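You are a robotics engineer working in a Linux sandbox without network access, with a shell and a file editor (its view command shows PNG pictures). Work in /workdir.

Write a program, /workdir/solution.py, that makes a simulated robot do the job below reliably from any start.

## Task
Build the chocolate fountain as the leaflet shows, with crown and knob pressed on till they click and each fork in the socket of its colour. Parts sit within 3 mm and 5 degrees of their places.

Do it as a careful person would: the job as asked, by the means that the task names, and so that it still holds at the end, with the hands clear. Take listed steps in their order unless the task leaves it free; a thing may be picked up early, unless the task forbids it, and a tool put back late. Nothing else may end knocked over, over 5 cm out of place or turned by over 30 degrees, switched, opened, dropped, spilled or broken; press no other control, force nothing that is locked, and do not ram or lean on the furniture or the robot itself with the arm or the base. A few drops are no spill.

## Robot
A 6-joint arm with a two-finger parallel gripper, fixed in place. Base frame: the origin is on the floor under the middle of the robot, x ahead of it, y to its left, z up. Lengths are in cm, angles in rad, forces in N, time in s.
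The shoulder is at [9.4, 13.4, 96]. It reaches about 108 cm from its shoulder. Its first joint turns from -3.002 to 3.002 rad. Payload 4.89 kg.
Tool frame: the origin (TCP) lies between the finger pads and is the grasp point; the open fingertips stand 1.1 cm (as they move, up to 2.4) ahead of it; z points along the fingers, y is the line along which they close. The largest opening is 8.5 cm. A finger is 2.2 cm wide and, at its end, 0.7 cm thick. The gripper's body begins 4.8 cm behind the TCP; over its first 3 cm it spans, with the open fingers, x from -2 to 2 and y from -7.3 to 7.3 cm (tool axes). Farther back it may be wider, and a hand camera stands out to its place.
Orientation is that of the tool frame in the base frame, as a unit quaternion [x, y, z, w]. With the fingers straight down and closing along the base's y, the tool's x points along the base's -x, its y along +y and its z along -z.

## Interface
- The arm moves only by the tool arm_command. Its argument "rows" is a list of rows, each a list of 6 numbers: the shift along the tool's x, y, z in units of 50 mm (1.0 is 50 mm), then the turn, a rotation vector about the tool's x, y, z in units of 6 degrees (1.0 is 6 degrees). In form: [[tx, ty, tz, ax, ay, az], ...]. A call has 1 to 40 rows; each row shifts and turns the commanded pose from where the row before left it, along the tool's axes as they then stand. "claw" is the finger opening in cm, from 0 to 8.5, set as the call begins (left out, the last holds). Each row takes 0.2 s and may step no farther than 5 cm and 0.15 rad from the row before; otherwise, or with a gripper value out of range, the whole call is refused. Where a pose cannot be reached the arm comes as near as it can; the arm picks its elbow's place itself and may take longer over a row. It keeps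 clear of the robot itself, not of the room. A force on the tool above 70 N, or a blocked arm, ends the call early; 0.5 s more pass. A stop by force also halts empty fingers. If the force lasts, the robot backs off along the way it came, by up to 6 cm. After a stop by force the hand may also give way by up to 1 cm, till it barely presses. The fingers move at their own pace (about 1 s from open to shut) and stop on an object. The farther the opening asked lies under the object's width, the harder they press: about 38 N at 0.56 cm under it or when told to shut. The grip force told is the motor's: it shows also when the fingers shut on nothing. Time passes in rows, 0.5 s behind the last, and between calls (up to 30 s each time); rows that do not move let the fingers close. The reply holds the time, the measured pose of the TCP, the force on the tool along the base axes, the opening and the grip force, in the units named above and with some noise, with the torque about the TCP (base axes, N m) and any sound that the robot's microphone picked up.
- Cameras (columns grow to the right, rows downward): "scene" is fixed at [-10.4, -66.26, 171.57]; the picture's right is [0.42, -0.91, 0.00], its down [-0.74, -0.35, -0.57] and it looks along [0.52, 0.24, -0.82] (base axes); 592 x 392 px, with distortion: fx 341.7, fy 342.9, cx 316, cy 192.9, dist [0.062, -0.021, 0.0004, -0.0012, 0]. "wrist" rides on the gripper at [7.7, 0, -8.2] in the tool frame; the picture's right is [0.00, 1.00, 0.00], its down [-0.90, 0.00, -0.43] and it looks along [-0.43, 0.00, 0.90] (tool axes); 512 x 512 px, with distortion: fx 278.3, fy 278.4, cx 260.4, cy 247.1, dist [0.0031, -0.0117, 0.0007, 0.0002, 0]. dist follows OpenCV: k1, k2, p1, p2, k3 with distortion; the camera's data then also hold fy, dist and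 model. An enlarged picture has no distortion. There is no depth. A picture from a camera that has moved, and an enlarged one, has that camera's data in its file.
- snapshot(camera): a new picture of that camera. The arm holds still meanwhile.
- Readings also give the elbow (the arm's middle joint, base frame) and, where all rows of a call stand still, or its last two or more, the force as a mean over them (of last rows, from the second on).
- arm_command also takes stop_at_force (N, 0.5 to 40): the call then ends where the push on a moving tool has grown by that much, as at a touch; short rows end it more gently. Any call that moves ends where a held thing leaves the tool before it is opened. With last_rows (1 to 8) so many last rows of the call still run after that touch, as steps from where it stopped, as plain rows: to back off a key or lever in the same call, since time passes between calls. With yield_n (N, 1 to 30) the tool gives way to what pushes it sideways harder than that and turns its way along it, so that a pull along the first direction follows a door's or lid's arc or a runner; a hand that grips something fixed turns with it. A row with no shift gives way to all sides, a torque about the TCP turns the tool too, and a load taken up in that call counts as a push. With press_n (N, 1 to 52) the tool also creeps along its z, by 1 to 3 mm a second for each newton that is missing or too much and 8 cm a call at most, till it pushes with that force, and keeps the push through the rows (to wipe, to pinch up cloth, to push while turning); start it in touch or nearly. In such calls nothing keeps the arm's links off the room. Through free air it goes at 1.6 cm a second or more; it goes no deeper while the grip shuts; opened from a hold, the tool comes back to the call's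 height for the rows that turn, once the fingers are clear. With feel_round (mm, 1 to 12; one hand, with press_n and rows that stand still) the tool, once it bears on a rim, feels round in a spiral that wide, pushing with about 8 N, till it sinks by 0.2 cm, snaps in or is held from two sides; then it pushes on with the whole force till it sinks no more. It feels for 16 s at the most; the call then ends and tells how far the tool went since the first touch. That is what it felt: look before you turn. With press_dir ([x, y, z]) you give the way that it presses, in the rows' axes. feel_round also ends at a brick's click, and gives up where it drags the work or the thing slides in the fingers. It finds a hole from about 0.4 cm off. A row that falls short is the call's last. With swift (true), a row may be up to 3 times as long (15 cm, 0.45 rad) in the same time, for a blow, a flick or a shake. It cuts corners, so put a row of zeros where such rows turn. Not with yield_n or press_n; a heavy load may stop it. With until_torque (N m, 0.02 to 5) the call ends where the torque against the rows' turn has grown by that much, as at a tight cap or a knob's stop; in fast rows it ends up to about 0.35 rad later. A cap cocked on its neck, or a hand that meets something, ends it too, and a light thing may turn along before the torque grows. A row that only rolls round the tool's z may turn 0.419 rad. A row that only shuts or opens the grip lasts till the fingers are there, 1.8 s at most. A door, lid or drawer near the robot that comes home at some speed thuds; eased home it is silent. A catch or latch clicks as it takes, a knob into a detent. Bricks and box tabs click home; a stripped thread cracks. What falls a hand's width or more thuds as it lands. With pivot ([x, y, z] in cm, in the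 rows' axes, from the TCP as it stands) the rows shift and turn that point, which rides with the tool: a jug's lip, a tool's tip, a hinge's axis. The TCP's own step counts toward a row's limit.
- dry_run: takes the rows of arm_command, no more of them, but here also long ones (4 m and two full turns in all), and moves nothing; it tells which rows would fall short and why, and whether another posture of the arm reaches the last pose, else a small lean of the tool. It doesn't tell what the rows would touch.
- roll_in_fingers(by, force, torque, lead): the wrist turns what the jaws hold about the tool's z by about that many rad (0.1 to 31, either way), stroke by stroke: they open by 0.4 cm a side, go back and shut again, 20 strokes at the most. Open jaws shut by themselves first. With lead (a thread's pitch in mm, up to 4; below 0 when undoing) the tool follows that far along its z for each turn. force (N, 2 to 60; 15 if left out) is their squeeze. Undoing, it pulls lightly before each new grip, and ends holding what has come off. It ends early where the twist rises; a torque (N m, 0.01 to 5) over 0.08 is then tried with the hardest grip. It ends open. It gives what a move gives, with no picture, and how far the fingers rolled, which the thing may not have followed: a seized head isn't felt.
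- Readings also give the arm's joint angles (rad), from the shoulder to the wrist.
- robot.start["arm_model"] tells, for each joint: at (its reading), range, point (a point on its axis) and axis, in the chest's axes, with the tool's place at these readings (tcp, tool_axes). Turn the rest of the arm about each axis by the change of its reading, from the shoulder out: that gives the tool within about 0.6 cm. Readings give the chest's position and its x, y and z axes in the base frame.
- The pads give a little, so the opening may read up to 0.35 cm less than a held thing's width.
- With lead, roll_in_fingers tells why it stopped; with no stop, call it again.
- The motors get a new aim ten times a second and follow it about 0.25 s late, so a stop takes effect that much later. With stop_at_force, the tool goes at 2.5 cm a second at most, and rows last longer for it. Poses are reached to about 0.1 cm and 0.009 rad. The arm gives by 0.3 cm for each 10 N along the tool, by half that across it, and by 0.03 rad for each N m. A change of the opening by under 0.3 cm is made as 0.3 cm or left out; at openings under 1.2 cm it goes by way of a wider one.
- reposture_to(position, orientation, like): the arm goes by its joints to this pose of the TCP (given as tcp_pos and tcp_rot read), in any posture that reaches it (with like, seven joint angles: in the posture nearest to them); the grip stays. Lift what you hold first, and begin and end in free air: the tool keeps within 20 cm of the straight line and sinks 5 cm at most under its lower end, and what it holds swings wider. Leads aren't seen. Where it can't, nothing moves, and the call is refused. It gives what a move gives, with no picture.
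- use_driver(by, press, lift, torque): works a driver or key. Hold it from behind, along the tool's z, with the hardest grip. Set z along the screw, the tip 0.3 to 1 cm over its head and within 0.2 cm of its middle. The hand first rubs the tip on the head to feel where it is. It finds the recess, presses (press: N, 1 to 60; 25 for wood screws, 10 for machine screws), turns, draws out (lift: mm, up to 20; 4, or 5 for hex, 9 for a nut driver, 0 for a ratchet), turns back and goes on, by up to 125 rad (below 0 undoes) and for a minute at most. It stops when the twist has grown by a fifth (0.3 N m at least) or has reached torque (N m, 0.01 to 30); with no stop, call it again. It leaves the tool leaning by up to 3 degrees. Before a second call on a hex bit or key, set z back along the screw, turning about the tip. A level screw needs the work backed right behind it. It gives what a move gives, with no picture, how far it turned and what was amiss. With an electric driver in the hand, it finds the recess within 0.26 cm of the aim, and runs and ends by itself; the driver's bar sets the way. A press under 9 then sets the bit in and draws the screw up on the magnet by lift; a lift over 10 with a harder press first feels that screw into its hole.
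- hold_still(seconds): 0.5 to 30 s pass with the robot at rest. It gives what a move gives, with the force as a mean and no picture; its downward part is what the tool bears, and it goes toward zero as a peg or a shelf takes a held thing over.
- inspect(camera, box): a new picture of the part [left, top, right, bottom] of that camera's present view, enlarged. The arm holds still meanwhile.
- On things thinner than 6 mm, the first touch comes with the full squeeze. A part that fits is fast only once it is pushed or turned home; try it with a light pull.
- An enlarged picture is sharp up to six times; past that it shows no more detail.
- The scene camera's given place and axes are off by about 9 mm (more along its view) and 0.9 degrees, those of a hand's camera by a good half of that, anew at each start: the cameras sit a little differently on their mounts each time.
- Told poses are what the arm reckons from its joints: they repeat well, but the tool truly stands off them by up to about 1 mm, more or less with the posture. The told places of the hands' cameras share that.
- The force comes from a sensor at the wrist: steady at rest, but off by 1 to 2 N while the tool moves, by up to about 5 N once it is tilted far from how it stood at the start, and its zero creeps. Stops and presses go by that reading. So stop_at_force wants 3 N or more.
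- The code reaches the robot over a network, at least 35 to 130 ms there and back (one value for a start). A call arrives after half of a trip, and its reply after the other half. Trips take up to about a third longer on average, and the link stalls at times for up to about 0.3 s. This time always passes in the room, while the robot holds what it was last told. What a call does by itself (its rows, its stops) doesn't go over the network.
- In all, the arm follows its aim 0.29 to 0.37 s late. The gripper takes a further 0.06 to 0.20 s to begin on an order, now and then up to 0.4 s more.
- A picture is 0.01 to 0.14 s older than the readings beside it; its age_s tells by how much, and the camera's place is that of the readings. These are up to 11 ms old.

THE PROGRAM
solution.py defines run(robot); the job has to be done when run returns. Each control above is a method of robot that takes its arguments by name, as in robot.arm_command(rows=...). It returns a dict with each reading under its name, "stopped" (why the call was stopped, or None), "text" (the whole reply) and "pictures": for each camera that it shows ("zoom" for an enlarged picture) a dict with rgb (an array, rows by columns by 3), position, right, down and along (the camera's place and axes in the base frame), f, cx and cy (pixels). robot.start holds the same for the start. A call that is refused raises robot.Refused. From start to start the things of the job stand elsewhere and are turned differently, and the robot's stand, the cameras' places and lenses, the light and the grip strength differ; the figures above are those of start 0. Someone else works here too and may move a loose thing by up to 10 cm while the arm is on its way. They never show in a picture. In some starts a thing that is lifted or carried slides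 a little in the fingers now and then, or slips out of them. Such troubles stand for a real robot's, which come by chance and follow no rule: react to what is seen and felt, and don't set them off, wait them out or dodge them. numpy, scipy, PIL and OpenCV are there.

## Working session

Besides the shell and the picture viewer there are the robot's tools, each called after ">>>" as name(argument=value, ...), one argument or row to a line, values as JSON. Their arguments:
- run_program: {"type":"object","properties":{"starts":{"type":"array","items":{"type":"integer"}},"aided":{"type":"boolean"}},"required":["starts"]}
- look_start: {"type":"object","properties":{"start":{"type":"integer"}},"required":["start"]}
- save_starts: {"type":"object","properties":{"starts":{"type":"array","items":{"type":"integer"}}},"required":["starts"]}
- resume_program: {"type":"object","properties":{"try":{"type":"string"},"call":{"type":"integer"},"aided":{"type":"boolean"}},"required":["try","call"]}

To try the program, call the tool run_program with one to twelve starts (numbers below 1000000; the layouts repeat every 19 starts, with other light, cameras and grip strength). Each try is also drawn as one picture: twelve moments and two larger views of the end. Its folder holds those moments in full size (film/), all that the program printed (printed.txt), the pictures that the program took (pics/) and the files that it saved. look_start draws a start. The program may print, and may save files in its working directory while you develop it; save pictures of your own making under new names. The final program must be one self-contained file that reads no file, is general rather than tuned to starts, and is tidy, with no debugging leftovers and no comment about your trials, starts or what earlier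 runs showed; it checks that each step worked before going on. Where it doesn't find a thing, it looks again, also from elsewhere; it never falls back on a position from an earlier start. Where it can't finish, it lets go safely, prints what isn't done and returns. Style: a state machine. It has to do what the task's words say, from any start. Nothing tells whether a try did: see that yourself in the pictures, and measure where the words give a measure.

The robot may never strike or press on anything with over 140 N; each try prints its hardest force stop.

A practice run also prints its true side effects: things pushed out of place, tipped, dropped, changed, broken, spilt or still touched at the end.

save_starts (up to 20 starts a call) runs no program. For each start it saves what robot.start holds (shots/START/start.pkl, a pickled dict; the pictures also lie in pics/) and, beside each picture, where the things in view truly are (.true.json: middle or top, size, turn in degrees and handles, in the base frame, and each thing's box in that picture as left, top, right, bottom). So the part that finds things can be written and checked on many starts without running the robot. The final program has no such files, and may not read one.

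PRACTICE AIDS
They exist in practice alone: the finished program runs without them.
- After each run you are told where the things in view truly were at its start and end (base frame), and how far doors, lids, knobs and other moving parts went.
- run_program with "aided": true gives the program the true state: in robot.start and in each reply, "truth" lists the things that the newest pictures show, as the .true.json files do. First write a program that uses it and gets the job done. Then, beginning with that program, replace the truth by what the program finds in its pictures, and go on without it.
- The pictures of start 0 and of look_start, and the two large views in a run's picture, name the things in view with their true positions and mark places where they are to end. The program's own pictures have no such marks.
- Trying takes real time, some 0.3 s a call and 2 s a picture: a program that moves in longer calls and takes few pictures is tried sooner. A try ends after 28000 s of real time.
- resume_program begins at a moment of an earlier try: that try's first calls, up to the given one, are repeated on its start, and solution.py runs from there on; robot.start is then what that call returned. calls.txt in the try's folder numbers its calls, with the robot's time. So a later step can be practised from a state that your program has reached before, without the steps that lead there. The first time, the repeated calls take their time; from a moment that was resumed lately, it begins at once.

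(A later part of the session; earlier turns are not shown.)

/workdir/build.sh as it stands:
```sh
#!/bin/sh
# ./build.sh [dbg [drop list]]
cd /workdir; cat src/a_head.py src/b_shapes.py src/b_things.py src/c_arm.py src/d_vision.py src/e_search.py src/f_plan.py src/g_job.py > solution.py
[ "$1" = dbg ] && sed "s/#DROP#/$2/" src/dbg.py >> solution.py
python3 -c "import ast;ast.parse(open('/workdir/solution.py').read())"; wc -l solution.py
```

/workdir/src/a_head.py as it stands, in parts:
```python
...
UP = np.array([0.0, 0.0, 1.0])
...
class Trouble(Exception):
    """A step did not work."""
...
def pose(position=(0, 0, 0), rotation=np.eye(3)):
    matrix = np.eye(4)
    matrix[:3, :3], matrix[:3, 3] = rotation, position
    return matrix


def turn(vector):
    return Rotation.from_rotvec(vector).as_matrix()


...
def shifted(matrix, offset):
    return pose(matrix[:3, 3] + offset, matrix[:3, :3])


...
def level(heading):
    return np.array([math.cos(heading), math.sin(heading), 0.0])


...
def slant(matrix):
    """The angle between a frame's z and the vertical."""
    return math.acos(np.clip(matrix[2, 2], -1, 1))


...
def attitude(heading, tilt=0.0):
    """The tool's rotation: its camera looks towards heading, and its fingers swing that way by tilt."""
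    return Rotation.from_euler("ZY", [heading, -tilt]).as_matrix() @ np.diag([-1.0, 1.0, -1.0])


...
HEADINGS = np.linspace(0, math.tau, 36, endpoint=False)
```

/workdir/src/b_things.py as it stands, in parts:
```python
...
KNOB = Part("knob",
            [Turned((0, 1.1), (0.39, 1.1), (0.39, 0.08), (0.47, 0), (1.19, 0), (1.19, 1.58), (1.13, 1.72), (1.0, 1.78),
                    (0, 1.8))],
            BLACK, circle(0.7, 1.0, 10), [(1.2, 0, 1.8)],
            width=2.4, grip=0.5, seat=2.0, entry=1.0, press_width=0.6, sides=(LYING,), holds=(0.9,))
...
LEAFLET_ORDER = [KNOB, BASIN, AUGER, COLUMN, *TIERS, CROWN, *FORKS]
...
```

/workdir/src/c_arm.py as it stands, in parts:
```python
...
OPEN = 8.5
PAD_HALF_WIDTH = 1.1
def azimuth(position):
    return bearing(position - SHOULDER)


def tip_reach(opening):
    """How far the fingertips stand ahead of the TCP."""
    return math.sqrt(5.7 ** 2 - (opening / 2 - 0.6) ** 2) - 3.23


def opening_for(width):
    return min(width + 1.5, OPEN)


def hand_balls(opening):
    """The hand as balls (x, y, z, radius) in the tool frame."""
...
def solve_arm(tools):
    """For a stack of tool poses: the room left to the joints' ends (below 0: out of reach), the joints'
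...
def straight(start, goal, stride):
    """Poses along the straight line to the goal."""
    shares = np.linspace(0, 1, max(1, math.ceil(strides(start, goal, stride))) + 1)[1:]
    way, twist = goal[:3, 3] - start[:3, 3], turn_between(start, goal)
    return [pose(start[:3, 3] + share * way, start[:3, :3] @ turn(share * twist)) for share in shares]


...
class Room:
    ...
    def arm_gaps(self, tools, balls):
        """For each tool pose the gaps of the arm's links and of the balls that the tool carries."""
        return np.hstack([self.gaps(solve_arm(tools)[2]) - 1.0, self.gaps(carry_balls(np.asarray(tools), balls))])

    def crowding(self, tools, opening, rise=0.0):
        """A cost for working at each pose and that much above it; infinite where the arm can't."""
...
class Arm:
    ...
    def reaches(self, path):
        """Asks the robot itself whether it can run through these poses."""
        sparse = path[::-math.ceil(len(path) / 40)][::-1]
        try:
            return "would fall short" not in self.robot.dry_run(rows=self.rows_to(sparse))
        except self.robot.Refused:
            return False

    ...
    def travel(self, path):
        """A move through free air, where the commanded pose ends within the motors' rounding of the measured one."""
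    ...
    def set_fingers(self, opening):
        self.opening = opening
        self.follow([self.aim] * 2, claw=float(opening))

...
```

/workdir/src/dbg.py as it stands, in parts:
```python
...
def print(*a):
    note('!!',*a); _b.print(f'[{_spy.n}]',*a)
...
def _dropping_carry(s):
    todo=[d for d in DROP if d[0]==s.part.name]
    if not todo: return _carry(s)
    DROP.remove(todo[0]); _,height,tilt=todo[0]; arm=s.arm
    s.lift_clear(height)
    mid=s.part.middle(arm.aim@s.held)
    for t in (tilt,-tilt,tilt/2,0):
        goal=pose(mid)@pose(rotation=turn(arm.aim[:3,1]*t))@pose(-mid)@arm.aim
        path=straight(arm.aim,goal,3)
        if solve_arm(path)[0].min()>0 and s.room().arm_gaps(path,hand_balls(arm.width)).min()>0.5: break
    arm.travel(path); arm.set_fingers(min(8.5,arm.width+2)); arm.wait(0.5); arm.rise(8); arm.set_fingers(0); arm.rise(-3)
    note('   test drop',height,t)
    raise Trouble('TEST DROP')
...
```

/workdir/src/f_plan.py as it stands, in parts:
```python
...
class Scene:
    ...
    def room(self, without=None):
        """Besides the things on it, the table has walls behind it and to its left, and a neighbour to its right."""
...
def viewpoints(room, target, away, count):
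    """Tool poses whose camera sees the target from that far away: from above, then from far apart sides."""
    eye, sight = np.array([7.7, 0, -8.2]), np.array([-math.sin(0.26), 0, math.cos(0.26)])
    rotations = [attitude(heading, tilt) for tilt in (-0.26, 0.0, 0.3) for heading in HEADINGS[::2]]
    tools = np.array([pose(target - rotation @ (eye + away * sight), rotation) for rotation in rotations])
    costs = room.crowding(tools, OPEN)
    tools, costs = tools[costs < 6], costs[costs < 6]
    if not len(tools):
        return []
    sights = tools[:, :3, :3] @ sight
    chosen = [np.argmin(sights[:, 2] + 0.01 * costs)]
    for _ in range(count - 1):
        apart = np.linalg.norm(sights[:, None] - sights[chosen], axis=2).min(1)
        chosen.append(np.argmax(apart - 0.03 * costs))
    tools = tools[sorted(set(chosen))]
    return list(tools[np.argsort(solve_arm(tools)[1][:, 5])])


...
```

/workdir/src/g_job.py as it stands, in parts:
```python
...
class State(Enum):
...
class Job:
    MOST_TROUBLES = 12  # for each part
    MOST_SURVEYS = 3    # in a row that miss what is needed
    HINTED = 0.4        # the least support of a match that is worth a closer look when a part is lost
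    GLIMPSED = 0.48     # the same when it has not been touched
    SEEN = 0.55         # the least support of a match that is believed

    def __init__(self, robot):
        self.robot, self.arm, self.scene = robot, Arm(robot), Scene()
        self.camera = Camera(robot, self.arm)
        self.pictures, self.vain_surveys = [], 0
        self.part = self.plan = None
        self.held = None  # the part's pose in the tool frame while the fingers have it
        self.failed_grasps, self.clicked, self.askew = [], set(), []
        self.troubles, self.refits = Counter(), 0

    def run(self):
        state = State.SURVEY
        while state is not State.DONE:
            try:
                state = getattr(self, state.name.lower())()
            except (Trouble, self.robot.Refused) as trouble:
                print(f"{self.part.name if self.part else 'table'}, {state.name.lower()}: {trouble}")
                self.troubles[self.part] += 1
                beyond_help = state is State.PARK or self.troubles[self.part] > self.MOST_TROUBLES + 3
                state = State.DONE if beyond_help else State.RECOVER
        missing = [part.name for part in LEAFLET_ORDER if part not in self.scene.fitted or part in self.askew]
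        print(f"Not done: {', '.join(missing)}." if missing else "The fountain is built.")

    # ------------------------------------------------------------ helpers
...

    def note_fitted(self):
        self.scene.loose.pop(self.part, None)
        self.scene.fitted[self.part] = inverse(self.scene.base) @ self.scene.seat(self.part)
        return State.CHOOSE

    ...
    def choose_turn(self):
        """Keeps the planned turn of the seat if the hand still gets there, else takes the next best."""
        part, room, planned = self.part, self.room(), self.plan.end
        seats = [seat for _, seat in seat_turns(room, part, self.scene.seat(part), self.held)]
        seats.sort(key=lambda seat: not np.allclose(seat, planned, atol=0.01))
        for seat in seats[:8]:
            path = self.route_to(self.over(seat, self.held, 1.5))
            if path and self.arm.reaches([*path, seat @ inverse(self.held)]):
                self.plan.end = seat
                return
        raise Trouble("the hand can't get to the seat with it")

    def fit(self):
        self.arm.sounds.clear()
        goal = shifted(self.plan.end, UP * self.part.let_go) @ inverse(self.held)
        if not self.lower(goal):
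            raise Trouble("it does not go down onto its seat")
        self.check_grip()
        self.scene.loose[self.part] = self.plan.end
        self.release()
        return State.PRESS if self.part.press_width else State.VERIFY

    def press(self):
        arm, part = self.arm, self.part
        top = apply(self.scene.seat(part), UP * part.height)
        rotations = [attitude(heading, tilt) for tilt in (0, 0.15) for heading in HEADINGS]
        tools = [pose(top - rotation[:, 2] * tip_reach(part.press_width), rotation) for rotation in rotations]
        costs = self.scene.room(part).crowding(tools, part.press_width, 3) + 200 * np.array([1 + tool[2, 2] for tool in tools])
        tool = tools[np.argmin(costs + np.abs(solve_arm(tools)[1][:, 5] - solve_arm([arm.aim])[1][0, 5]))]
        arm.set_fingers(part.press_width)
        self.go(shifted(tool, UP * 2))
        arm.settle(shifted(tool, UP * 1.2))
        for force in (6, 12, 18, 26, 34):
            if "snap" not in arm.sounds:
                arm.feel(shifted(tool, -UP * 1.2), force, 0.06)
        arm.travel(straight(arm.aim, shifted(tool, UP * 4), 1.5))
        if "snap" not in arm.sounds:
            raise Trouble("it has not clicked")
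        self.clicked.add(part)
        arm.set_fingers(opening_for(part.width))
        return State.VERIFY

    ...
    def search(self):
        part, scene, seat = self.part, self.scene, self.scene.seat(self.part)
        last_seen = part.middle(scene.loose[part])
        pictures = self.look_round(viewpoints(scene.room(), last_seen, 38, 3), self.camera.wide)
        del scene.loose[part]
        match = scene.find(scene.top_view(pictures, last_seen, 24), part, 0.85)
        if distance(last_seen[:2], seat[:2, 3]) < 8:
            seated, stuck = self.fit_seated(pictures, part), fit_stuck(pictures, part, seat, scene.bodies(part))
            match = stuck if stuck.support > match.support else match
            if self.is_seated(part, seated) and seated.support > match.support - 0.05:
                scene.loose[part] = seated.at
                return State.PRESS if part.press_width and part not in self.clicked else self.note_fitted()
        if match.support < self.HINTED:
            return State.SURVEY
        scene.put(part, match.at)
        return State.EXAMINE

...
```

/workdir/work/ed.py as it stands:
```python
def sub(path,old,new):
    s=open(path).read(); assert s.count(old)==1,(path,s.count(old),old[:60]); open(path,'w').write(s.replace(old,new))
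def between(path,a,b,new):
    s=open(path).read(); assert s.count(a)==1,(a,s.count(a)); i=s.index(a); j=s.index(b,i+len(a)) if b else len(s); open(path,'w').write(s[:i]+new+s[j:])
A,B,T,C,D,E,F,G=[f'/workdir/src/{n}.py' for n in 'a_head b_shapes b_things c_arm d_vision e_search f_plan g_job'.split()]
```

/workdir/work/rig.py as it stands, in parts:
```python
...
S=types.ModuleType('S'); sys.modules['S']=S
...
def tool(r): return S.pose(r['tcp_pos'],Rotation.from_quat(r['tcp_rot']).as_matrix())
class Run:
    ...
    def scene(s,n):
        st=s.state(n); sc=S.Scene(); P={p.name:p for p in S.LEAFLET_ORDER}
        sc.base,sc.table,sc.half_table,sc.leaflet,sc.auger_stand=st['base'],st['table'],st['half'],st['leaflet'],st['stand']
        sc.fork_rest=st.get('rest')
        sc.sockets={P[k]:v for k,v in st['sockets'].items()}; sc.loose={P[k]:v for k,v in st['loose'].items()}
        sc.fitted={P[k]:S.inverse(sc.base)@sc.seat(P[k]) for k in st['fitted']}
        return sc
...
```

```bash
cd /workdir; grep -h "examined.*tier" runs/023_*/log.txt | cut -c1-120; sed -n '/^\[256 /,/^\[281 /p' runs/023_start54/log.txt | cut -c1-170 | head -24
```

```text
[224 390s]    examined large tier 0.9 980 [45.45, -68.63, 75.25] 0.0 err [-0.05, -0.03, 0.05] tilt 0
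[285 485s]    examined medium tier 0.91 946 [85.79, -29.97, 75.25] 0.0 err [-0.01, -0.07, 0.05] tilt 0
[255 414s]    examined large tier 0.79 980 [48.39, -84.41, 75.25] 0.0 err [-0.01, -0.01, 0.05] tilt 0
[308 499s]    examined large tier 0.77 980 [48.46, -84.62, 75.25] 0.0 err [-0.04, -0.02, 0.05] tilt 0
[398 634s]    examined small tier 0.85 910 [72.97, -13.29, 75.25] 0.0 err [0.07, -0.09, 0.05] tilt 0
[256 453s]    examined large tier 0.85 978 [35.85, -66.57, 75.25] 0.0 err [-0.05, 0.03, 0.05] tilt 0
[346 596s]    examined small tier 0.85 918 [92.39, -17.3, 75.25] 0.0 err [-0.01, -0.0, 0.05] tilt 0
[268 464s]    examined large tier 0.82 979 [25.23, -76.76, 75.25] 0.0 err [0.03, 0.04, 0.05] tilt 0
[357 605s]    examined small tier 0.83 903 [90.52, -17.04, 75.25] 0.0 err [0.02, 0.06, 0.05] tilt 0
[256 414s]    plan True 79.98 tilt 15 roll [-0.03, -0.08] spin 70
[259 424s]    look large tier 0.89 250 [48.37, -84.46, 75.25] 0.0 err [-0.03, -0.06, 0.05] tilt 0
[259 424s] GRASP LARGE TIER cpu 67
[260 424s]    plan True 79.98 tilt 15 roll [-0.03, -0.08] spin 70
[263 427s]    look large tier 0.8 247 [48.38, -84.47, 75.25] 0.0 err [-0.02, -0.07, 0.05] tilt 0
[266 431s] CARRY LARGE TIER cpu 67
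[268 438s] ALIGN LARGE TIER cpu 67
[270 438s]    held large tier 0.79 230 [53.28, -56.91, 95.98] 1.0 err [-0.12, -0.01, 0.08] tilt 0
[270 438s]      moved [-0.16, 0.08, 0.09]
[270 438s] !! large tier, align: the hand can't get to the seat with it
[270 438s] RECOVER LARGE TIER cpu 68
[271 440s] CARRY LARGE TIER cpu 68
[273 444s] ALIGN LARGE TIER cpu 68
[275 444s]    held large tier 0.75 229 [53.47, -57.08, 95.98] 0.1 err [-0.13, 0.02, 0.08] tilt 1
[275 444s]      moved [0.0, -0.01, -0.01]
[275 444s] !! large tier, align: the hand can't get to the seat with it
[275 444s] RECOVER LARGE TIER cpu 68
[276 446s] CARRY LARGE TIER cpu 68
[278 450s] ALIGN LARGE TIER cpu 68
[280 450s]    held large tier 0.79 228 [53.48, -57.0, 95.97] 0.1 err [-0.12, -0.0, 0.07] tilt 1
[280 450s]      moved [-0.0, 0.0, -0.0]
[280 450s] !! large tier, align: the hand can't get to the seat with it
[280 450s] RECOVER LARGE TIER cpu 68
[281 452s] PUT_BACK LARGE TIER cpu 68
```

```bash
cd /workdir; grep -h "test drop 14" runs/023_*/log.txt | tr '\n' ';'; cat > /tmp/e.py <<'E'
import sys; sys.path.insert(0,'work')
from ed import *
sub(G,"        for seat in seats[:8]:\n","        for seat in [*seats[:8], planned]:\n")
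sub(F,'''    rotations = [attitude(heading, tilt) for tilt in (-0.26, 0.0, 0.3) for heading in HEADINGS[::2]]
    tools = np.array([pose(target - rotation @ (eye + away * sight), rotation) for rotation in rotations])
    costs = room.crowding(tools, OPEN)
    tools, costs = tools[costs < 6], costs[costs < 6]
    if not len(tools):
        return []
''','''    for tilts in ((-0.26, 0.0, 0.3), (0.0, 0.3, 0.45, 0.6, 0.8)):
        rotations = [attitude(heading, tilt) for tilt in tilts for heading in HEADINGS[::2]]
        tools = np.array([pose(target - rotation @ (eye + away * sight), rotation) for rotation in rotations])
        costs = room.crowding(tools, OPEN)
        tools, costs = tools[costs < 6], costs[costs < 6]
        if len(tools) > 5:
            break
    if not len(tools):
        return []
''')
sub('src/dbg.py',"""    for t in (tilt,-tilt,tilt/2,0):
        goal=pose(mid)@pose(rotation=turn(arm.aim[:3,1]*t))@pose(-mid)@arm.aim
        path=straight(arm.aim,goal,3)
        if solve_arm(path)[0].min()>0 and s.room().arm_gaps(path,hand_balls(arm.width)).min()>0.5: break
""","""    az=azimuth(mid)
    for t,ax in [(tilt*k,ax) for k in (1,-1,.5,0) for ax in (arm.aim[:3,1],level(az+1.57),level(az+.8),level(az+2.4),level(az))]:
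        goal=pose(mid)@pose(rotation=turn(ax*t))@pose(-mid)@arm.aim
        path=straight(arm.aim,goal,3)
        if solve_arm(path)[0].min()>0 and s.room().arm_gaps(path,hand_balls(arm.width)).min()>0.5 and arm.reaches(path): break
""")
E
python3 /tmp/e.py; cat > /tmp/a.py <<'E'
import sys,time,itertools; sys.path.insert(0,'work')
from rig import *
R=Run('023_start48'); sc=R.scene(337); room=sc.room()
for tg in ((108.9,-15.5,75.2),(115,-20,75),(100,-45,75),(2,-61,76),(40,-25,75)):
    for away in (24.5,38):
        v=S.viewpoints(room,np.array(tg,float),away,4); print(tg,away,[round(180-math.degrees(S.slant(t))) for t in v])
E
python3 /tmp/a.py; ./build.sh dbg "DROP=[('knob',7,0.6),('large tier',20,2.0),('medium tier',20,2.0),('small tier',20,2.0)]"
```

```text
[199 356s]    test drop 14 0;[327 553s]    test drop 14 0;[231 377s]    test drop 14 0;[373 601s]    test drop 14 0;[231 421s]    test drop 14 0;[322 560s]    test drop 14 0;[243 428s]    test drop 14 0;[332 568s]    test drop 14 0;(108.9, -15.5, 75.2) 24.5 [46, 26, 46, 46]
(108.9, -15.5, 75.2) 38 [46, 17, 46, 46]
(115, -20, 75) 24.5 [46, 34, 46, 46]
(115, -20, 75) 38 [46, 46, 26, 46]
(100, -45, 75) 24.5 [34, 26, 46, 46]
(100, -45, 75) 38 [46, 17, 46, 46]
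(2, -61, 76) 24.5 [15, 17, 17, 17]
(2, -61, 76) 38 [15, 17, 17, 17]
(40, -25, 75) 24.5 [17, 15, 17, 17]
(40, -25, 75) 38 [17, 15, 17, 17]
1843 solution.py
```

>>> run_program(
  starts=[48,54,58],
  aided=true,
)

```text
start 48: the program ran to its end; ended at 1346 s after 747 calls; force stops 0; side effects: none; picture: runs/024_start48/film.png
truly, at the start (base frame, cm): fountain base middle [56.4, -48.2, 77.5], turned -129.0 degrees; fountain basin middle [79.5, -35.2, 75.7], turned -137.0 degrees; auger middle [30.1, -47.8, 81.0], turned -138.0 degrees; fountain column middle [44.7, -30.7, 81.1], turned 13.0 degrees; large tier middle [45.5, -68.6, 75.2], turned 145.0 degrees; medium tier middle [91.3, -20.5, 75.2], turned -59.0 degrees; small tier middle [107.7, -15.8, 75.2], turned 64.0 degrees; green dipping fork middle [69.9, -19.6, 76.0], turned -165.0 degrees; red dipping fork middle [66.0, -20.7, 76.0], turned -165.0 degrees; blue dipping fork middle [62.2, -21.7, 76.0], turned -165.0 degrees; yellow dipping fork middle [58.2, -22.7, 76.0], turned -165.0 degrees; fountain crown middle [86.2, 1.0, 75.1], turned -118.0 degrees; speed knob middle [79.8, -13.5, 74.9], turned 40.0 degrees; fork rest middle [64.1, -21.4, 74.9], turned -165.0 degrees
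truly, at the end (base frame, cm): fountain base middle [56.4, -48.2, 77.5], turned -129.0 degrees; fountain basin middle [58.5, -49.9, 80.2], turned -157.0 degrees; auger middle [58.4, -49.9, 85.6], turned -130.0 degrees; fountain column middle [58.4, -50.0, 85.9], turned -10.0 degrees; large tier middle [47.1, -53.5, 79.3], turned -142.0 degrees; medium tier middle [91.3, -20.5, 75.2], turned -59.0 degrees; green dipping fork middle [69.9, -19.6, 76.0], turned -165.0 degrees; red dipping fork middle [66.0, -20.7, 76.0], turned -165.0 degrees; blue dipping fork middle [62.2, -21.7, 76.0], turned -165.0 degrees; yellow dipping fork middle [58.2, -22.7, 76.0], turned -165.0 degrees; fountain crown middle [86.2, 1.0, 75.1], turned -118.0 degrees; speed knob middle [50.3, -43.3, 76.9], turned 138.0 degrees; auger stand middle [30.1, -47.7, 75.2], turned -138.0 degrees
[52] knob, carry: TEST DROP
[106] knob, press: it slipped out of the fingers
[138] basin, carry: it slipped out of the fingers
[257] large tier, carry: TEST DROP
[296] large tier, set_down: it slipped out of the fingers
[365] large tier, approach: it is not where it was seen
[481] large tier, set_down: it slipped out of the fingers
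[519] large tier, set_down: it slipped out of the fingers
[544] large tier, examine: it is not where it was seen
[577] large tier, examine: it is not where it was seen
[610] large tier, examine: it is not where it was seen
[643] large tier, examine: it is not where it was seen
[676] large tier, examine: it is not where it was seen
[709] large tier, examine: it is not where it was seen
[742] large tier, examine: it is not where it was seen
[747] Not done: large tier, medium tier, small tier, crown, blue fork, green fork, yellow fork, red fork.

start 54: the program ran to its end; ended at 660 s after 326 calls; force stops 0; side effects: none; picture: runs/024_start54/film.png
truly, at the start (base frame, cm): fountain base middle [55.0, -59.2, 77.5], turned 34.0 degrees; fountain basin middle [74.0, -39.0, 75.7], turned -136.0 degrees; auger middle [33.5, -51.8, 81.0], turned -97.0 degrees; fountain column middle [19.3, -64.9, 81.1], turned 80.0 degrees; large tier middle [48.4, -84.4, 75.2], turned -22.0 degrees; medium tier middle [100.7, -39.7, 75.2], turned 169.0 degrees; small tier middle [73.0, -13.1, 75.2], turned 151.0 degrees; green dipping fork middle [63.8, -19.3, 76.0], turned -128.0 degrees; red dipping fork middle [61.3, -22.4, 76.0], turned -128.0 degrees; blue dipping fork middle [58.8, -25.6, 76.0], turned -128.0 degrees; yellow dipping fork middle [56.3, -28.8, 76.0], turned -128.0 degrees; fountain crown middle [88.6, -14.3, 75.1], turned -43.0 degrees; speed knob middle [41.9, -34.8, 74.9], turned -173.0 degrees; fork rest middle [60.2, -24.2, 74.9], turned -128.0 degrees
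truly, at the end (base frame, cm): fountain base middle [55.0, -59.2, 77.5], turned 34.0 degrees; fountain basin middle [74.0, -39.0, 75.7], turned -136.0 degrees; auger middle [33.5, -51.8, 81.0], turned -97.0 degrees; fountain column middle [19.3, -64.9, 81.1], turned 80.0 degrees; large tier middle [48.4, -84.4, 75.2], turned -22.0 degrees; medium tier middle [100.7, -39.7, 75.2], turned 169.0 degrees; small tier middle [73.0, -13.1, 75.2], turned 151.0 degrees; green dipping fork middle [63.8, -19.3, 76.0], turned -128.0 degrees; red dipping fork middle [61.3, -22.4, 76.0], turned -128.0 degrees; blue dipping fork middle [58.8, -25.6, 76.0], turned -128.0 degrees; yellow dipping fork middle [56.3, -28.8, 76.0], turned -128.0 degrees; fountain crown middle [88.6, -14.3, 75.1], turned -43.0 degrees; speed knob middle [14.4, -8.3, 5.8], turned -134.0 degrees; auger stand middle [33.5, -51.8, 75.2], turned -97.0 degrees
[50] knob, carry: TEST DROP
[75] knob, examine: it is not where it was seen
[108] knob, examine: it is not where it was seen
[129] knob, examine: there is no place to look from
[159] knob, examine: there is no place to look from
[176] knob, examine: it is not where it was seen
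[209] knob, examine: it is not where it was seen
[233] knob, approach: there is no way to take it
[256] knob, examine: it is not where it was seen
[277] knob, examine: there is no place to look from
[307] knob, examine: there is no place to look from
[321] knob, approach: there is no way to take it
[326] Not done: knob, basin, auger, column, large tier, medium tier, small tier, crown, blue fork, green fork, yellow fork, red fork.

start 58: the program ran to its end; ended at 1044 s after 462 calls; force stops 0; side effects: fountain knob on the floor; picture: runs/024_start58/film.png
truly, at the start (base frame, cm): fountain base middle [50.0, -42.8, 77.5], turned 135.0 degrees; fountain basin middle [70.3, -30.1, 75.7], turned -146.0 degrees; auger middle [35.4, -52.6, 81.0], turned -118.0 degrees; fountain column middle [33.3, -37.4, 81.1], turned 40.0 degrees; large tier middle [40.9, -71.8, 75.2], turned 33.0 degrees; medium tier middle [89.8, -26.2, 75.2], turned 46.0 degrees; small tier middle [62.9, -7.7, 75.2], turned -120.0 degrees; green dipping fork middle [50.5, -14.7, 76.0], turned -136.0 degrees; red dipping fork middle [47.6, -17.5, 76.0], turned -136.0 degrees; blue dipping fork middle [44.7, -20.3, 76.0], turned -136.0 degrees; yellow dipping fork middle [41.8, -23.2, 76.0], turned -136.0 degrees; fountain crown middle [78.7, 0.3, 75.1], turned -165.0 degrees; speed knob middle [69.3, 3.3, 74.9], turned -68.0 degrees; fork rest middle [46.3, -19.1, 74.9], turned -136.0 degrees; leaflet middle [74.3, -56.1, 87.3], turned -136.0 degrees; auger stand middle [35.4, -52.6, 75.2], turned -118.0 degrees
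truly, at the end (base frame, cm): fountain base middle [50.0, -42.8, 77.5], turned 135.0 degrees; fountain basin middle [70.3, -30.1, 75.7], turned -146.0 degrees; auger middle [35.4, -52.6, 81.0], turned -118.0 degrees; fountain column middle [33.3, -37.4, 81.1], turned 40.0 degrees; large tier middle [40.9, -71.8, 75.2], turned 33.0 degrees; medium tier middle [89.8, -26.2, 75.2], turned 46.0 degrees; small tier middle [62.9, -7.7, 75.2], turned -120.0 degrees; green dipping fork middle [50.5, -14.7, 76.0], turned -136.0 degrees; red dipping fork middle [47.6, -17.5, 76.0], turned -136.0 degrees; blue dipping fork middle [44.7, -20.3, 76.0], turned -136.0 degrees; yellow dipping fork middle [41.8, -23.2, 76.0], turned -136.0 degrees; fountain crown middle [78.7, 0.3, 75.1], turned -165.0 degrees; auger stand middle [35.4, -52.6, 75.2], turned -118.0 degrees
[50] knob, carry: TEST DROP
[75] knob, examine: it is not where it was seen
[96] knob, examine: there is no place to look from
[119] knob, examine: it is not where it was seen
[171] knob, examine: it is not where it was seen
[223] knob, examine: it is not where it was seen
[275] knob, examine: it is not where it was seen
[327] knob, examine: it is not where it was seen
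[354] knob, examine: it is not where it was seen
[375] knob, examine: there is no place to look from
[436] knob, examine: it is not where it was seen
[457] knob, examine: there is no place to look from
[462] Not done: knob, basin, auger, column, large tier, medium tier, small tier, crown, blue fork, green fork, yellow fork, red fork.
```

```bash
cd /workdir; sed -n '/^\[257 /,/^\[545 /p' runs/024_start48/log.txt | grep -E "examined|stop|plan|!!|let go|look|heard" | sed 's/stopped in row.*much a//' | cut -c1-150 | head -40; sed -n '/^\[9[0-9] /,/^\[108 /p' runs/024_start48/log.txt | cut -c1-150 | tail -12
```

```text
[257 439s] !! large tier, carry: TEST DROP
[282 476s]    examined large tier 0.66 667 [30.39, -59.88, 75.18] 176.5 err [-0.11, -0.08, -0.02] tilt 180
[283 476s]    plan False 25.79 tilt 52 roll [-0.14, -0.94] spin 124
[286 486s]    look large tier 0.64 118 [30.71, -59.85, 75.18] 176.5 err [0.21, -0.05, -0.02] tilt 180
[287 486s]    plan False 25.78 tilt 52 roll [-0.13, -0.94] spin 124
[290 490s]    look large tier 0.63 89 [30.68, -59.82, 75.18] 176.5 err [0.18, -0.02, -0.02] tilt 180
[296 498s]     stop stopped in row 4: the held thing left the tool; the commande [34.75, -58.83, 79.56] [0.3, 1.8, -0.7] 0.68 
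[296 498s] !! large tier, set_down: it slipped out of the fingers
[321 537s]    examined large tier 0.63 665 [30.0, -60.36, 75.36] 178.2 err [-0.1, -0.06, 0.16] tilt 180
[322 537s]    plan False 25.29 tilt 52 roll [-0.14, -0.93] spin 125
[325 547s]    look large tier 0.72 117 [30.34, -60.33, 75.36] 178.2 err [0.24, -0.03, 0.16] tilt 180
[326 547s]    plan False 25.29 tilt 52 roll [-0.14, -0.93] spin 125
[329 552s]    look large tier 0.72 87 [30.32, -60.32, 75.36] 178.2 err [0.22, -0.02, 0.16] tilt 180
[339 576s]    let go at slant 59.22
[361 612s]    examined large tier 0.63 667 [45.93, -62.36, 75.15] 178.1 err [0.23, -0.06, -0.05] tilt 180
[362 612s]    plan False 26.29 tilt 52 roll [0.66, -0.93] spin 64
[365 620s]    look large tier 0.52 112 [45.77, -62.51, 75.15] 178.1 err [0.07, -0.21, -0.05] tilt 180
[365 620s] !! large tier, approach: it is not where it was seen
[390 662s]    examined large tier 0.64 666 [45.65, -62.26, 75.35] 177.9 err [-0.05, 0.04, 0.15] tilt 180
[391 662s]    plan False 25.83 tilt 52 roll [0.66, -0.93] spin 64
[394 671s]    look large tier 0.66 119 [45.79, -62.55, 75.35] 177.9 err [0.09, -0.25, 0.15] tilt 180
[395 671s]    plan False 25.83 tilt 52 roll [0.66, -0.93] spin 64
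[398 675s]    look large tier 0.75 84 [45.79, -62.5, 75.35] 177.9 err [0.09, -0.2, 0.15] tilt 180
[407 698s]    let go at slant 60.0
[429 733s]    examined large tier 0.64 666 [45.91, -61.46, 75.24] 176.6 err [0.11, -0.06, 0.04] tilt 180
[430 733s]    plan False 26.19 tilt 52 roll [0.67, -0.94] spin 63
[433 743s]    look large tier 0.61 112 [45.81, -61.61, 75.24] 176.6 err [0.01, -0.21, 0.04] tilt 180
[434 743s]    plan False 26.19 tilt 52 roll [0.66, -0.94] spin 63
[437 747s]    look large tier 0.61 88 [45.86, -61.52, 75.24] 176.6 err [0.06, -0.12, 0.04] tilt 180
[446 769s]    let go at slant 56.82
[468 805s]    examined large tier 0.61 666 [47.75, -64.99, 75.22] 177.9 err [-0.15, -0.09, 0.02] tilt 180
[469 805s]    plan False 26.1 tilt 52 roll [0.84, -0.93] spin 55
[472 814s]    look large tier 0.58 117 [47.87, -65.21, 75.22] 177.9 err [-0.03, -0.31, 0.02] tilt 180
[473 814s]    plan False 26.1 tilt 52 roll [0.84, -0.93] spin 55
[476 818s]    look large tier 0.69 87 [47.97, -65.06, 75.22] 177.9 err [0.07, -0.16, 0.02] tilt 180
[481 830s]     stop stopped in row 23: the held thing left the tool; the command [37.59, -69.26, 90.63] [1.3, -2.5, 0.6] 0.0 
[481 830s] !! large tier, set_down: it slipped out of the fingers
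[506 868s]    examined large tier 0.69 666 [56.91, -77.3, 75.34] 178.2 err [-0.09, 0.0, 0.14] tilt 180
[507 868s]    plan False 26.08 tilt 52 roll [1.9, -0.93] spin 18
[510 876s]    look large tier 0.67 116 [56.95, -77.52, 75.34] 178.2 err [-0.05, -0.22, 0.14] tilt 180
[730 1294s]    search blue fork 0.79 273 [62.2, -21.7, 76.0] 90.0 err [-0.0, 0.0, 0.0] tilt 90
[730 1294s]    search green fork 0.73 362 [69.94, -19.58, 76.0] 90.0 err [0.04, 0.02, 0.0] tilt 90
[730 1294s]    search yellow fork 0.79 273 [58.18, -22.76, 76.0] 90.0 err [-0.02, -0.06, 0.0] tilt 90
[730 1294s]    search red fork 0.76 272 [66.08, -20.65, 76.0] 90.0 err [0.08, 0.05, 0.0] tilt 90
[730 1294s] CHOOSE LARGE TIER cpu 231
[730 1294s] EXAMINE LARGE TIER cpu 231
[742 1333s]    examined large tier 0.41 116 [61.08, -49.87, 75.25] 0.0 err [13.98, 3.63, -4.05] tilt 49
[742 1333s] !! large tier, examine: it is not where it was seen
[742 1333s] RECOVER LARGE TIER cpu 233
[744 1338s] PARK LARGE TIER cpu 233
[747 1346s] !! Not done: large tier, medium tier, small tier, crown, blue fork, green fork, yellow fork, red fork.
[747 1346s] cpu 232.63
```

```bash
cd /workdir; cat > /tmp/a.py <<'E'
import sys; sys.path.insert(0,'work')
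from rig import *
R=Run('024_start48')
for l in R.L[292:297]+R.L[329:340]+R.L[398:408]:
    t=[t for t in l.get('truth',[]) if 'large' in t['name']]
    if 'tcp_pos' in l: print(l['n'],l['rows'],l['args'].get('claw',''),l['tcp_pos'],round(180-math.degrees(S.slant(tool(l)))),l['width'],[(x['centre'],x['tilt']) for x in t])
E
python3 /tmp/a.py
```

```text
293 2  [34.78, -58.81, 79.86] 51 5.2 [([30.5, -59.8, 75.2], 180)]
294 7  [34.79, -58.83, 76.59] 51 5.2 [([30.5, -59.8, 75.2], 180)]
295 2 0.0 [34.79, -58.91, 76.8] 52 3.8 [([30.8, -60.1, 75.3], 179)]
296 4  [34.75, -58.83, 79.56] 51 0.68 [([30.1, -60.3, 75.2], 180)]
297 0  [34.74, -58.86, 79.59] 51 0.0 [([30.1, -60.3, 75.2], 180)]
330 2  [34.5, -59.31, 80.05] 51 5.24 [([30.1, -60.3, 75.2], 180)]
331 2  [34.4, -59.34, 80.03] 51 5.24 [([30.1, -60.3, 75.2], 180)]
332 7  [34.41, -59.38, 76.75] 51 5.24 [([30.1, -60.3, 75.2], 180)]
333 2 0.0 [34.46, -59.38, 76.88] 52 3.76 [([30.5, -60.6, 75.3], 180)]
334 4  [34.4, -59.52, 80.08] 52 1.76 [([30.5, -60.9, 76.2], 157)]
335 33  [35.8, -63.85, 83.19] 69 0.68 [([41.1, -67.4, 85.7], 78)]
336 4  [35.83, -63.86, 81.44] 69 0.68 [([41.1, -67.3, 84.0], 79)]
337 2 3.18 [35.83, -63.86, 81.44] 69 3.2 [([45.7, -62.3, 75.3], 180)]
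338 15  [28.84, -61.3, 84.34] 69 3.2 [([45.7, -62.3, 75.2], 180)]
339 0  [28.85, -61.3, 84.35] 69 3.2 [([45.7, -62.3, 75.2], 180)]
340 2 8.5 [28.85, -61.3, 84.35] 69 8.52 [([45.7, -62.3, 75.2], 180)]
399 2  [48.11, -66.03, 80.01] 52 5.24 [([45.7, -62.3, 75.2], 180)]
400 7  [48.11, -66.01, 76.71] 52 5.24 [([45.7, -62.3, 75.2], 180)]
401 2 0.0 [48.14, -66.02, 76.89] 52 3.76 [([45.6, -62.7, 75.3], 179)]
402 4  [47.99, -65.92, 80.08] 52 1.72 [([45.3, -62.8, 76.1], 158)]
403 31  [35.86, -64.04, 82.82] 69 0.64 [([41.1, -67.5, 85.5], 78)]
404 4  [35.85, -63.93, 81.34] 68 0.64 [([41.1, -67.4, 84.0], 78)]
405 2 3.14 [35.84, -63.92, 81.33] 68 3.2 [([45.7, -61.2, 75.6], 172)]
406 15  [28.88, -61.42, 84.27] 68 3.2 [([45.8, -61.4, 75.2], 180)]
407 0  [28.88, -61.42, 84.28] 68 3.2 [([45.8, -61.4, 75.2], 180)]
408 2 8.5 [28.88, -61.42, 84.28] 68 8.48 [([45.8, -61.4, 75.2], 180)]
```

```bash
cd /workdir; cat > /tmp/e.py <<'E'
import sys; sys.path.insert(0,'work')
from ed import *
between(F,'''    """The ways to take a part that is upside down''',"    rotations = [attitude(heading, -0.9)",'''    """The ways to take a part that is upside down and to tip it past its edge, just over that spot."""
    width, lead_in, spot = 2 * part.radius, part.height + 0.8, spot + UP * 1.5 * (part is not KNOB)
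    if width > OPEN - 0.8:
        return
    corner = np.array([-PAD_HALF_WIDTH, 0, tip_reach(width)])
''')
E
python3 /tmp/e.py; cat > /tmp/a.py <<'E'
import sys; sys.path.insert(0,'work')
from rig import *
R=Run('024_start48')
for l in R.L[94:108]:
    t=[t for t in l.get('truth',[]) if 'knob' in t['name']]
    if 'tcp_pos' in l: print(l['n'],l['tag'],l['rows'],l['args'],l['tcp_pos'],round(180-math.degrees(S.slant(tool(l)))),l['width'],l.get('heard'),(l['stopped'] or '')[:50],[(x['centre'],x['tilt']) for x in t])
E
python3 /tmp/a.py
```

```text
95 align knob 2 {} [48.76, -42.3, 80.6] 56 2.37 None  [([50.3, -43.1, 79.0], 2)]
96 fit knob 9 {'stop_at_force': 5} [48.76, -42.34, 79.48] 56 2.37 None stopped in row 7: the force on the tool changed by [([50.2, -43.2, 77.9], 2)]
97 fit knob 3 {'press_n': 6, 'feel_round': 4, 'press_dir': [-0.8332943165561193, -0.0014486229078503332, 0.5528277159178447]} [48.86, -42.33, 78.63] 57 2.37 None stopped in row 3: it sank and bears again, or is h [([50.3, -43.2, 77.1], 2)]
98 fit knob 2 {'claw': 3.87} [48.84, -42.35, 78.55] 57 3.83 None  [([50.3, -43.2, 77.1], 0)]
99 fit knob 4 {} [48.84, -42.37, 81.89] 57 3.83 None  [([50.3, -43.2, 77.1], 0)]
100 press knob 2 {'claw': 0.6} [48.85, -42.38, 81.88] 57 0.68 None  [([50.3, -43.2, 77.1], 0)]
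101 press knob 17 {} [50.29, -43.33, 82.22] 0 0.68 None  [([50.3, -43.2, 77.1], 0)]
102 press knob 2 {} [50.27, -43.31, 81.43] 0 0.68 None  [([50.3, -43.2, 77.1], 0)]
103 press knob 40 {'stop_at_force': 6} [50.28, -43.33, 80.34] 0 0.68 None stopped in row 25: the force on the tool changed b [([50.3, -43.2, 77.1], 0)]
104 press knob 22 {'stop_at_force': 12} [50.29, -43.35, 80.34] 0 0.68 None stopped in row 11: the force on the tool changed b [([50.3, -43.2, 77.1], 0)]
105 press knob 22 {'stop_at_force': 18} [50.26, -43.31, 80.19] 0 0.0 snap stopped in row 15: the force on the tool changed b [([50.3, -43.3, 76.9], 0)]
106 press knob 4 {} [50.21, -43.2, 82.64] 0 0.6 None stopped in row 2: the held thing left the tool; th [([50.3, -43.3, 76.9], 0)]
107 recover knob 0 {'seconds': 1.5} [50.22, -43.21, 82.62] 0 0.6 None  [([50.3, -43.3, 76.9], 0)]
108 recover knob 2 {'claw': 2.1} [50.22, -43.21, 82.62] 0 2.08 None  [([50.3, -43.3, 76.9], 0)]
```

```bash
cd /workdir; cat > /tmp/e.py <<'E'
import sys; sys.path.insert(0,'work')
from ed import *
between(G,'''        arm.travel(straight(arm.aim, shifted(tool, UP * 4), 1.5))
''',"        arm.set_fingers(opening_for(part.width))\n        return State.VERIFY",'''        self.presses[part] += 1
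        if "snap" in arm.sounds:
            self.clicked.add(part)
        arm.travel(straight(arm.aim, shifted(tool, UP * 4), 1.5))
        if self.needs_pressing():
            raise Trouble("it has not clicked")
''')
sub(G,"    def note_fitted(self):",'''    def needs_pressing(self):
        return self.part.press_width and self.part not in self.clicked and self.presses[self.part] < self.MOST_PRESSES

    def note_fitted(self):''')
sub(G,"State.PRESS if part.press_width and part not in self.clicked else self.note_fitted()","State.PRESS if self.needs_pressing() else self.note_fitted()")
sub(G,"self.troubles, self.refits = Counter(), 0","self.troubles, self.presses, self.refits = Counter(), Counter(), 0")
sub(G,"    MOST_SURVEYS = 3 ","    MOST_PRESSES = 3    # without a click\n    MOST_SURVEYS = 3 ")
sub(G,'''        missing = [part.name for part in LEAFLET_ORDER if part not in self.scene.fitted or part in self.askew]
''','''        missing = [part.name for part in LEAFLET_ORDER if part not in self.scene.fitted or part in self.askew
                   or part.press_width and part not in self.clicked]
''')
sub(G,"        self.arm.sounds.clear()\n","        self.arm.sounds.clear()\n        self.clicked.discard(self.part)\n")
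E
python3 /tmp/e.py; ./build.sh dbg
```

```text
1851 solution.py
```

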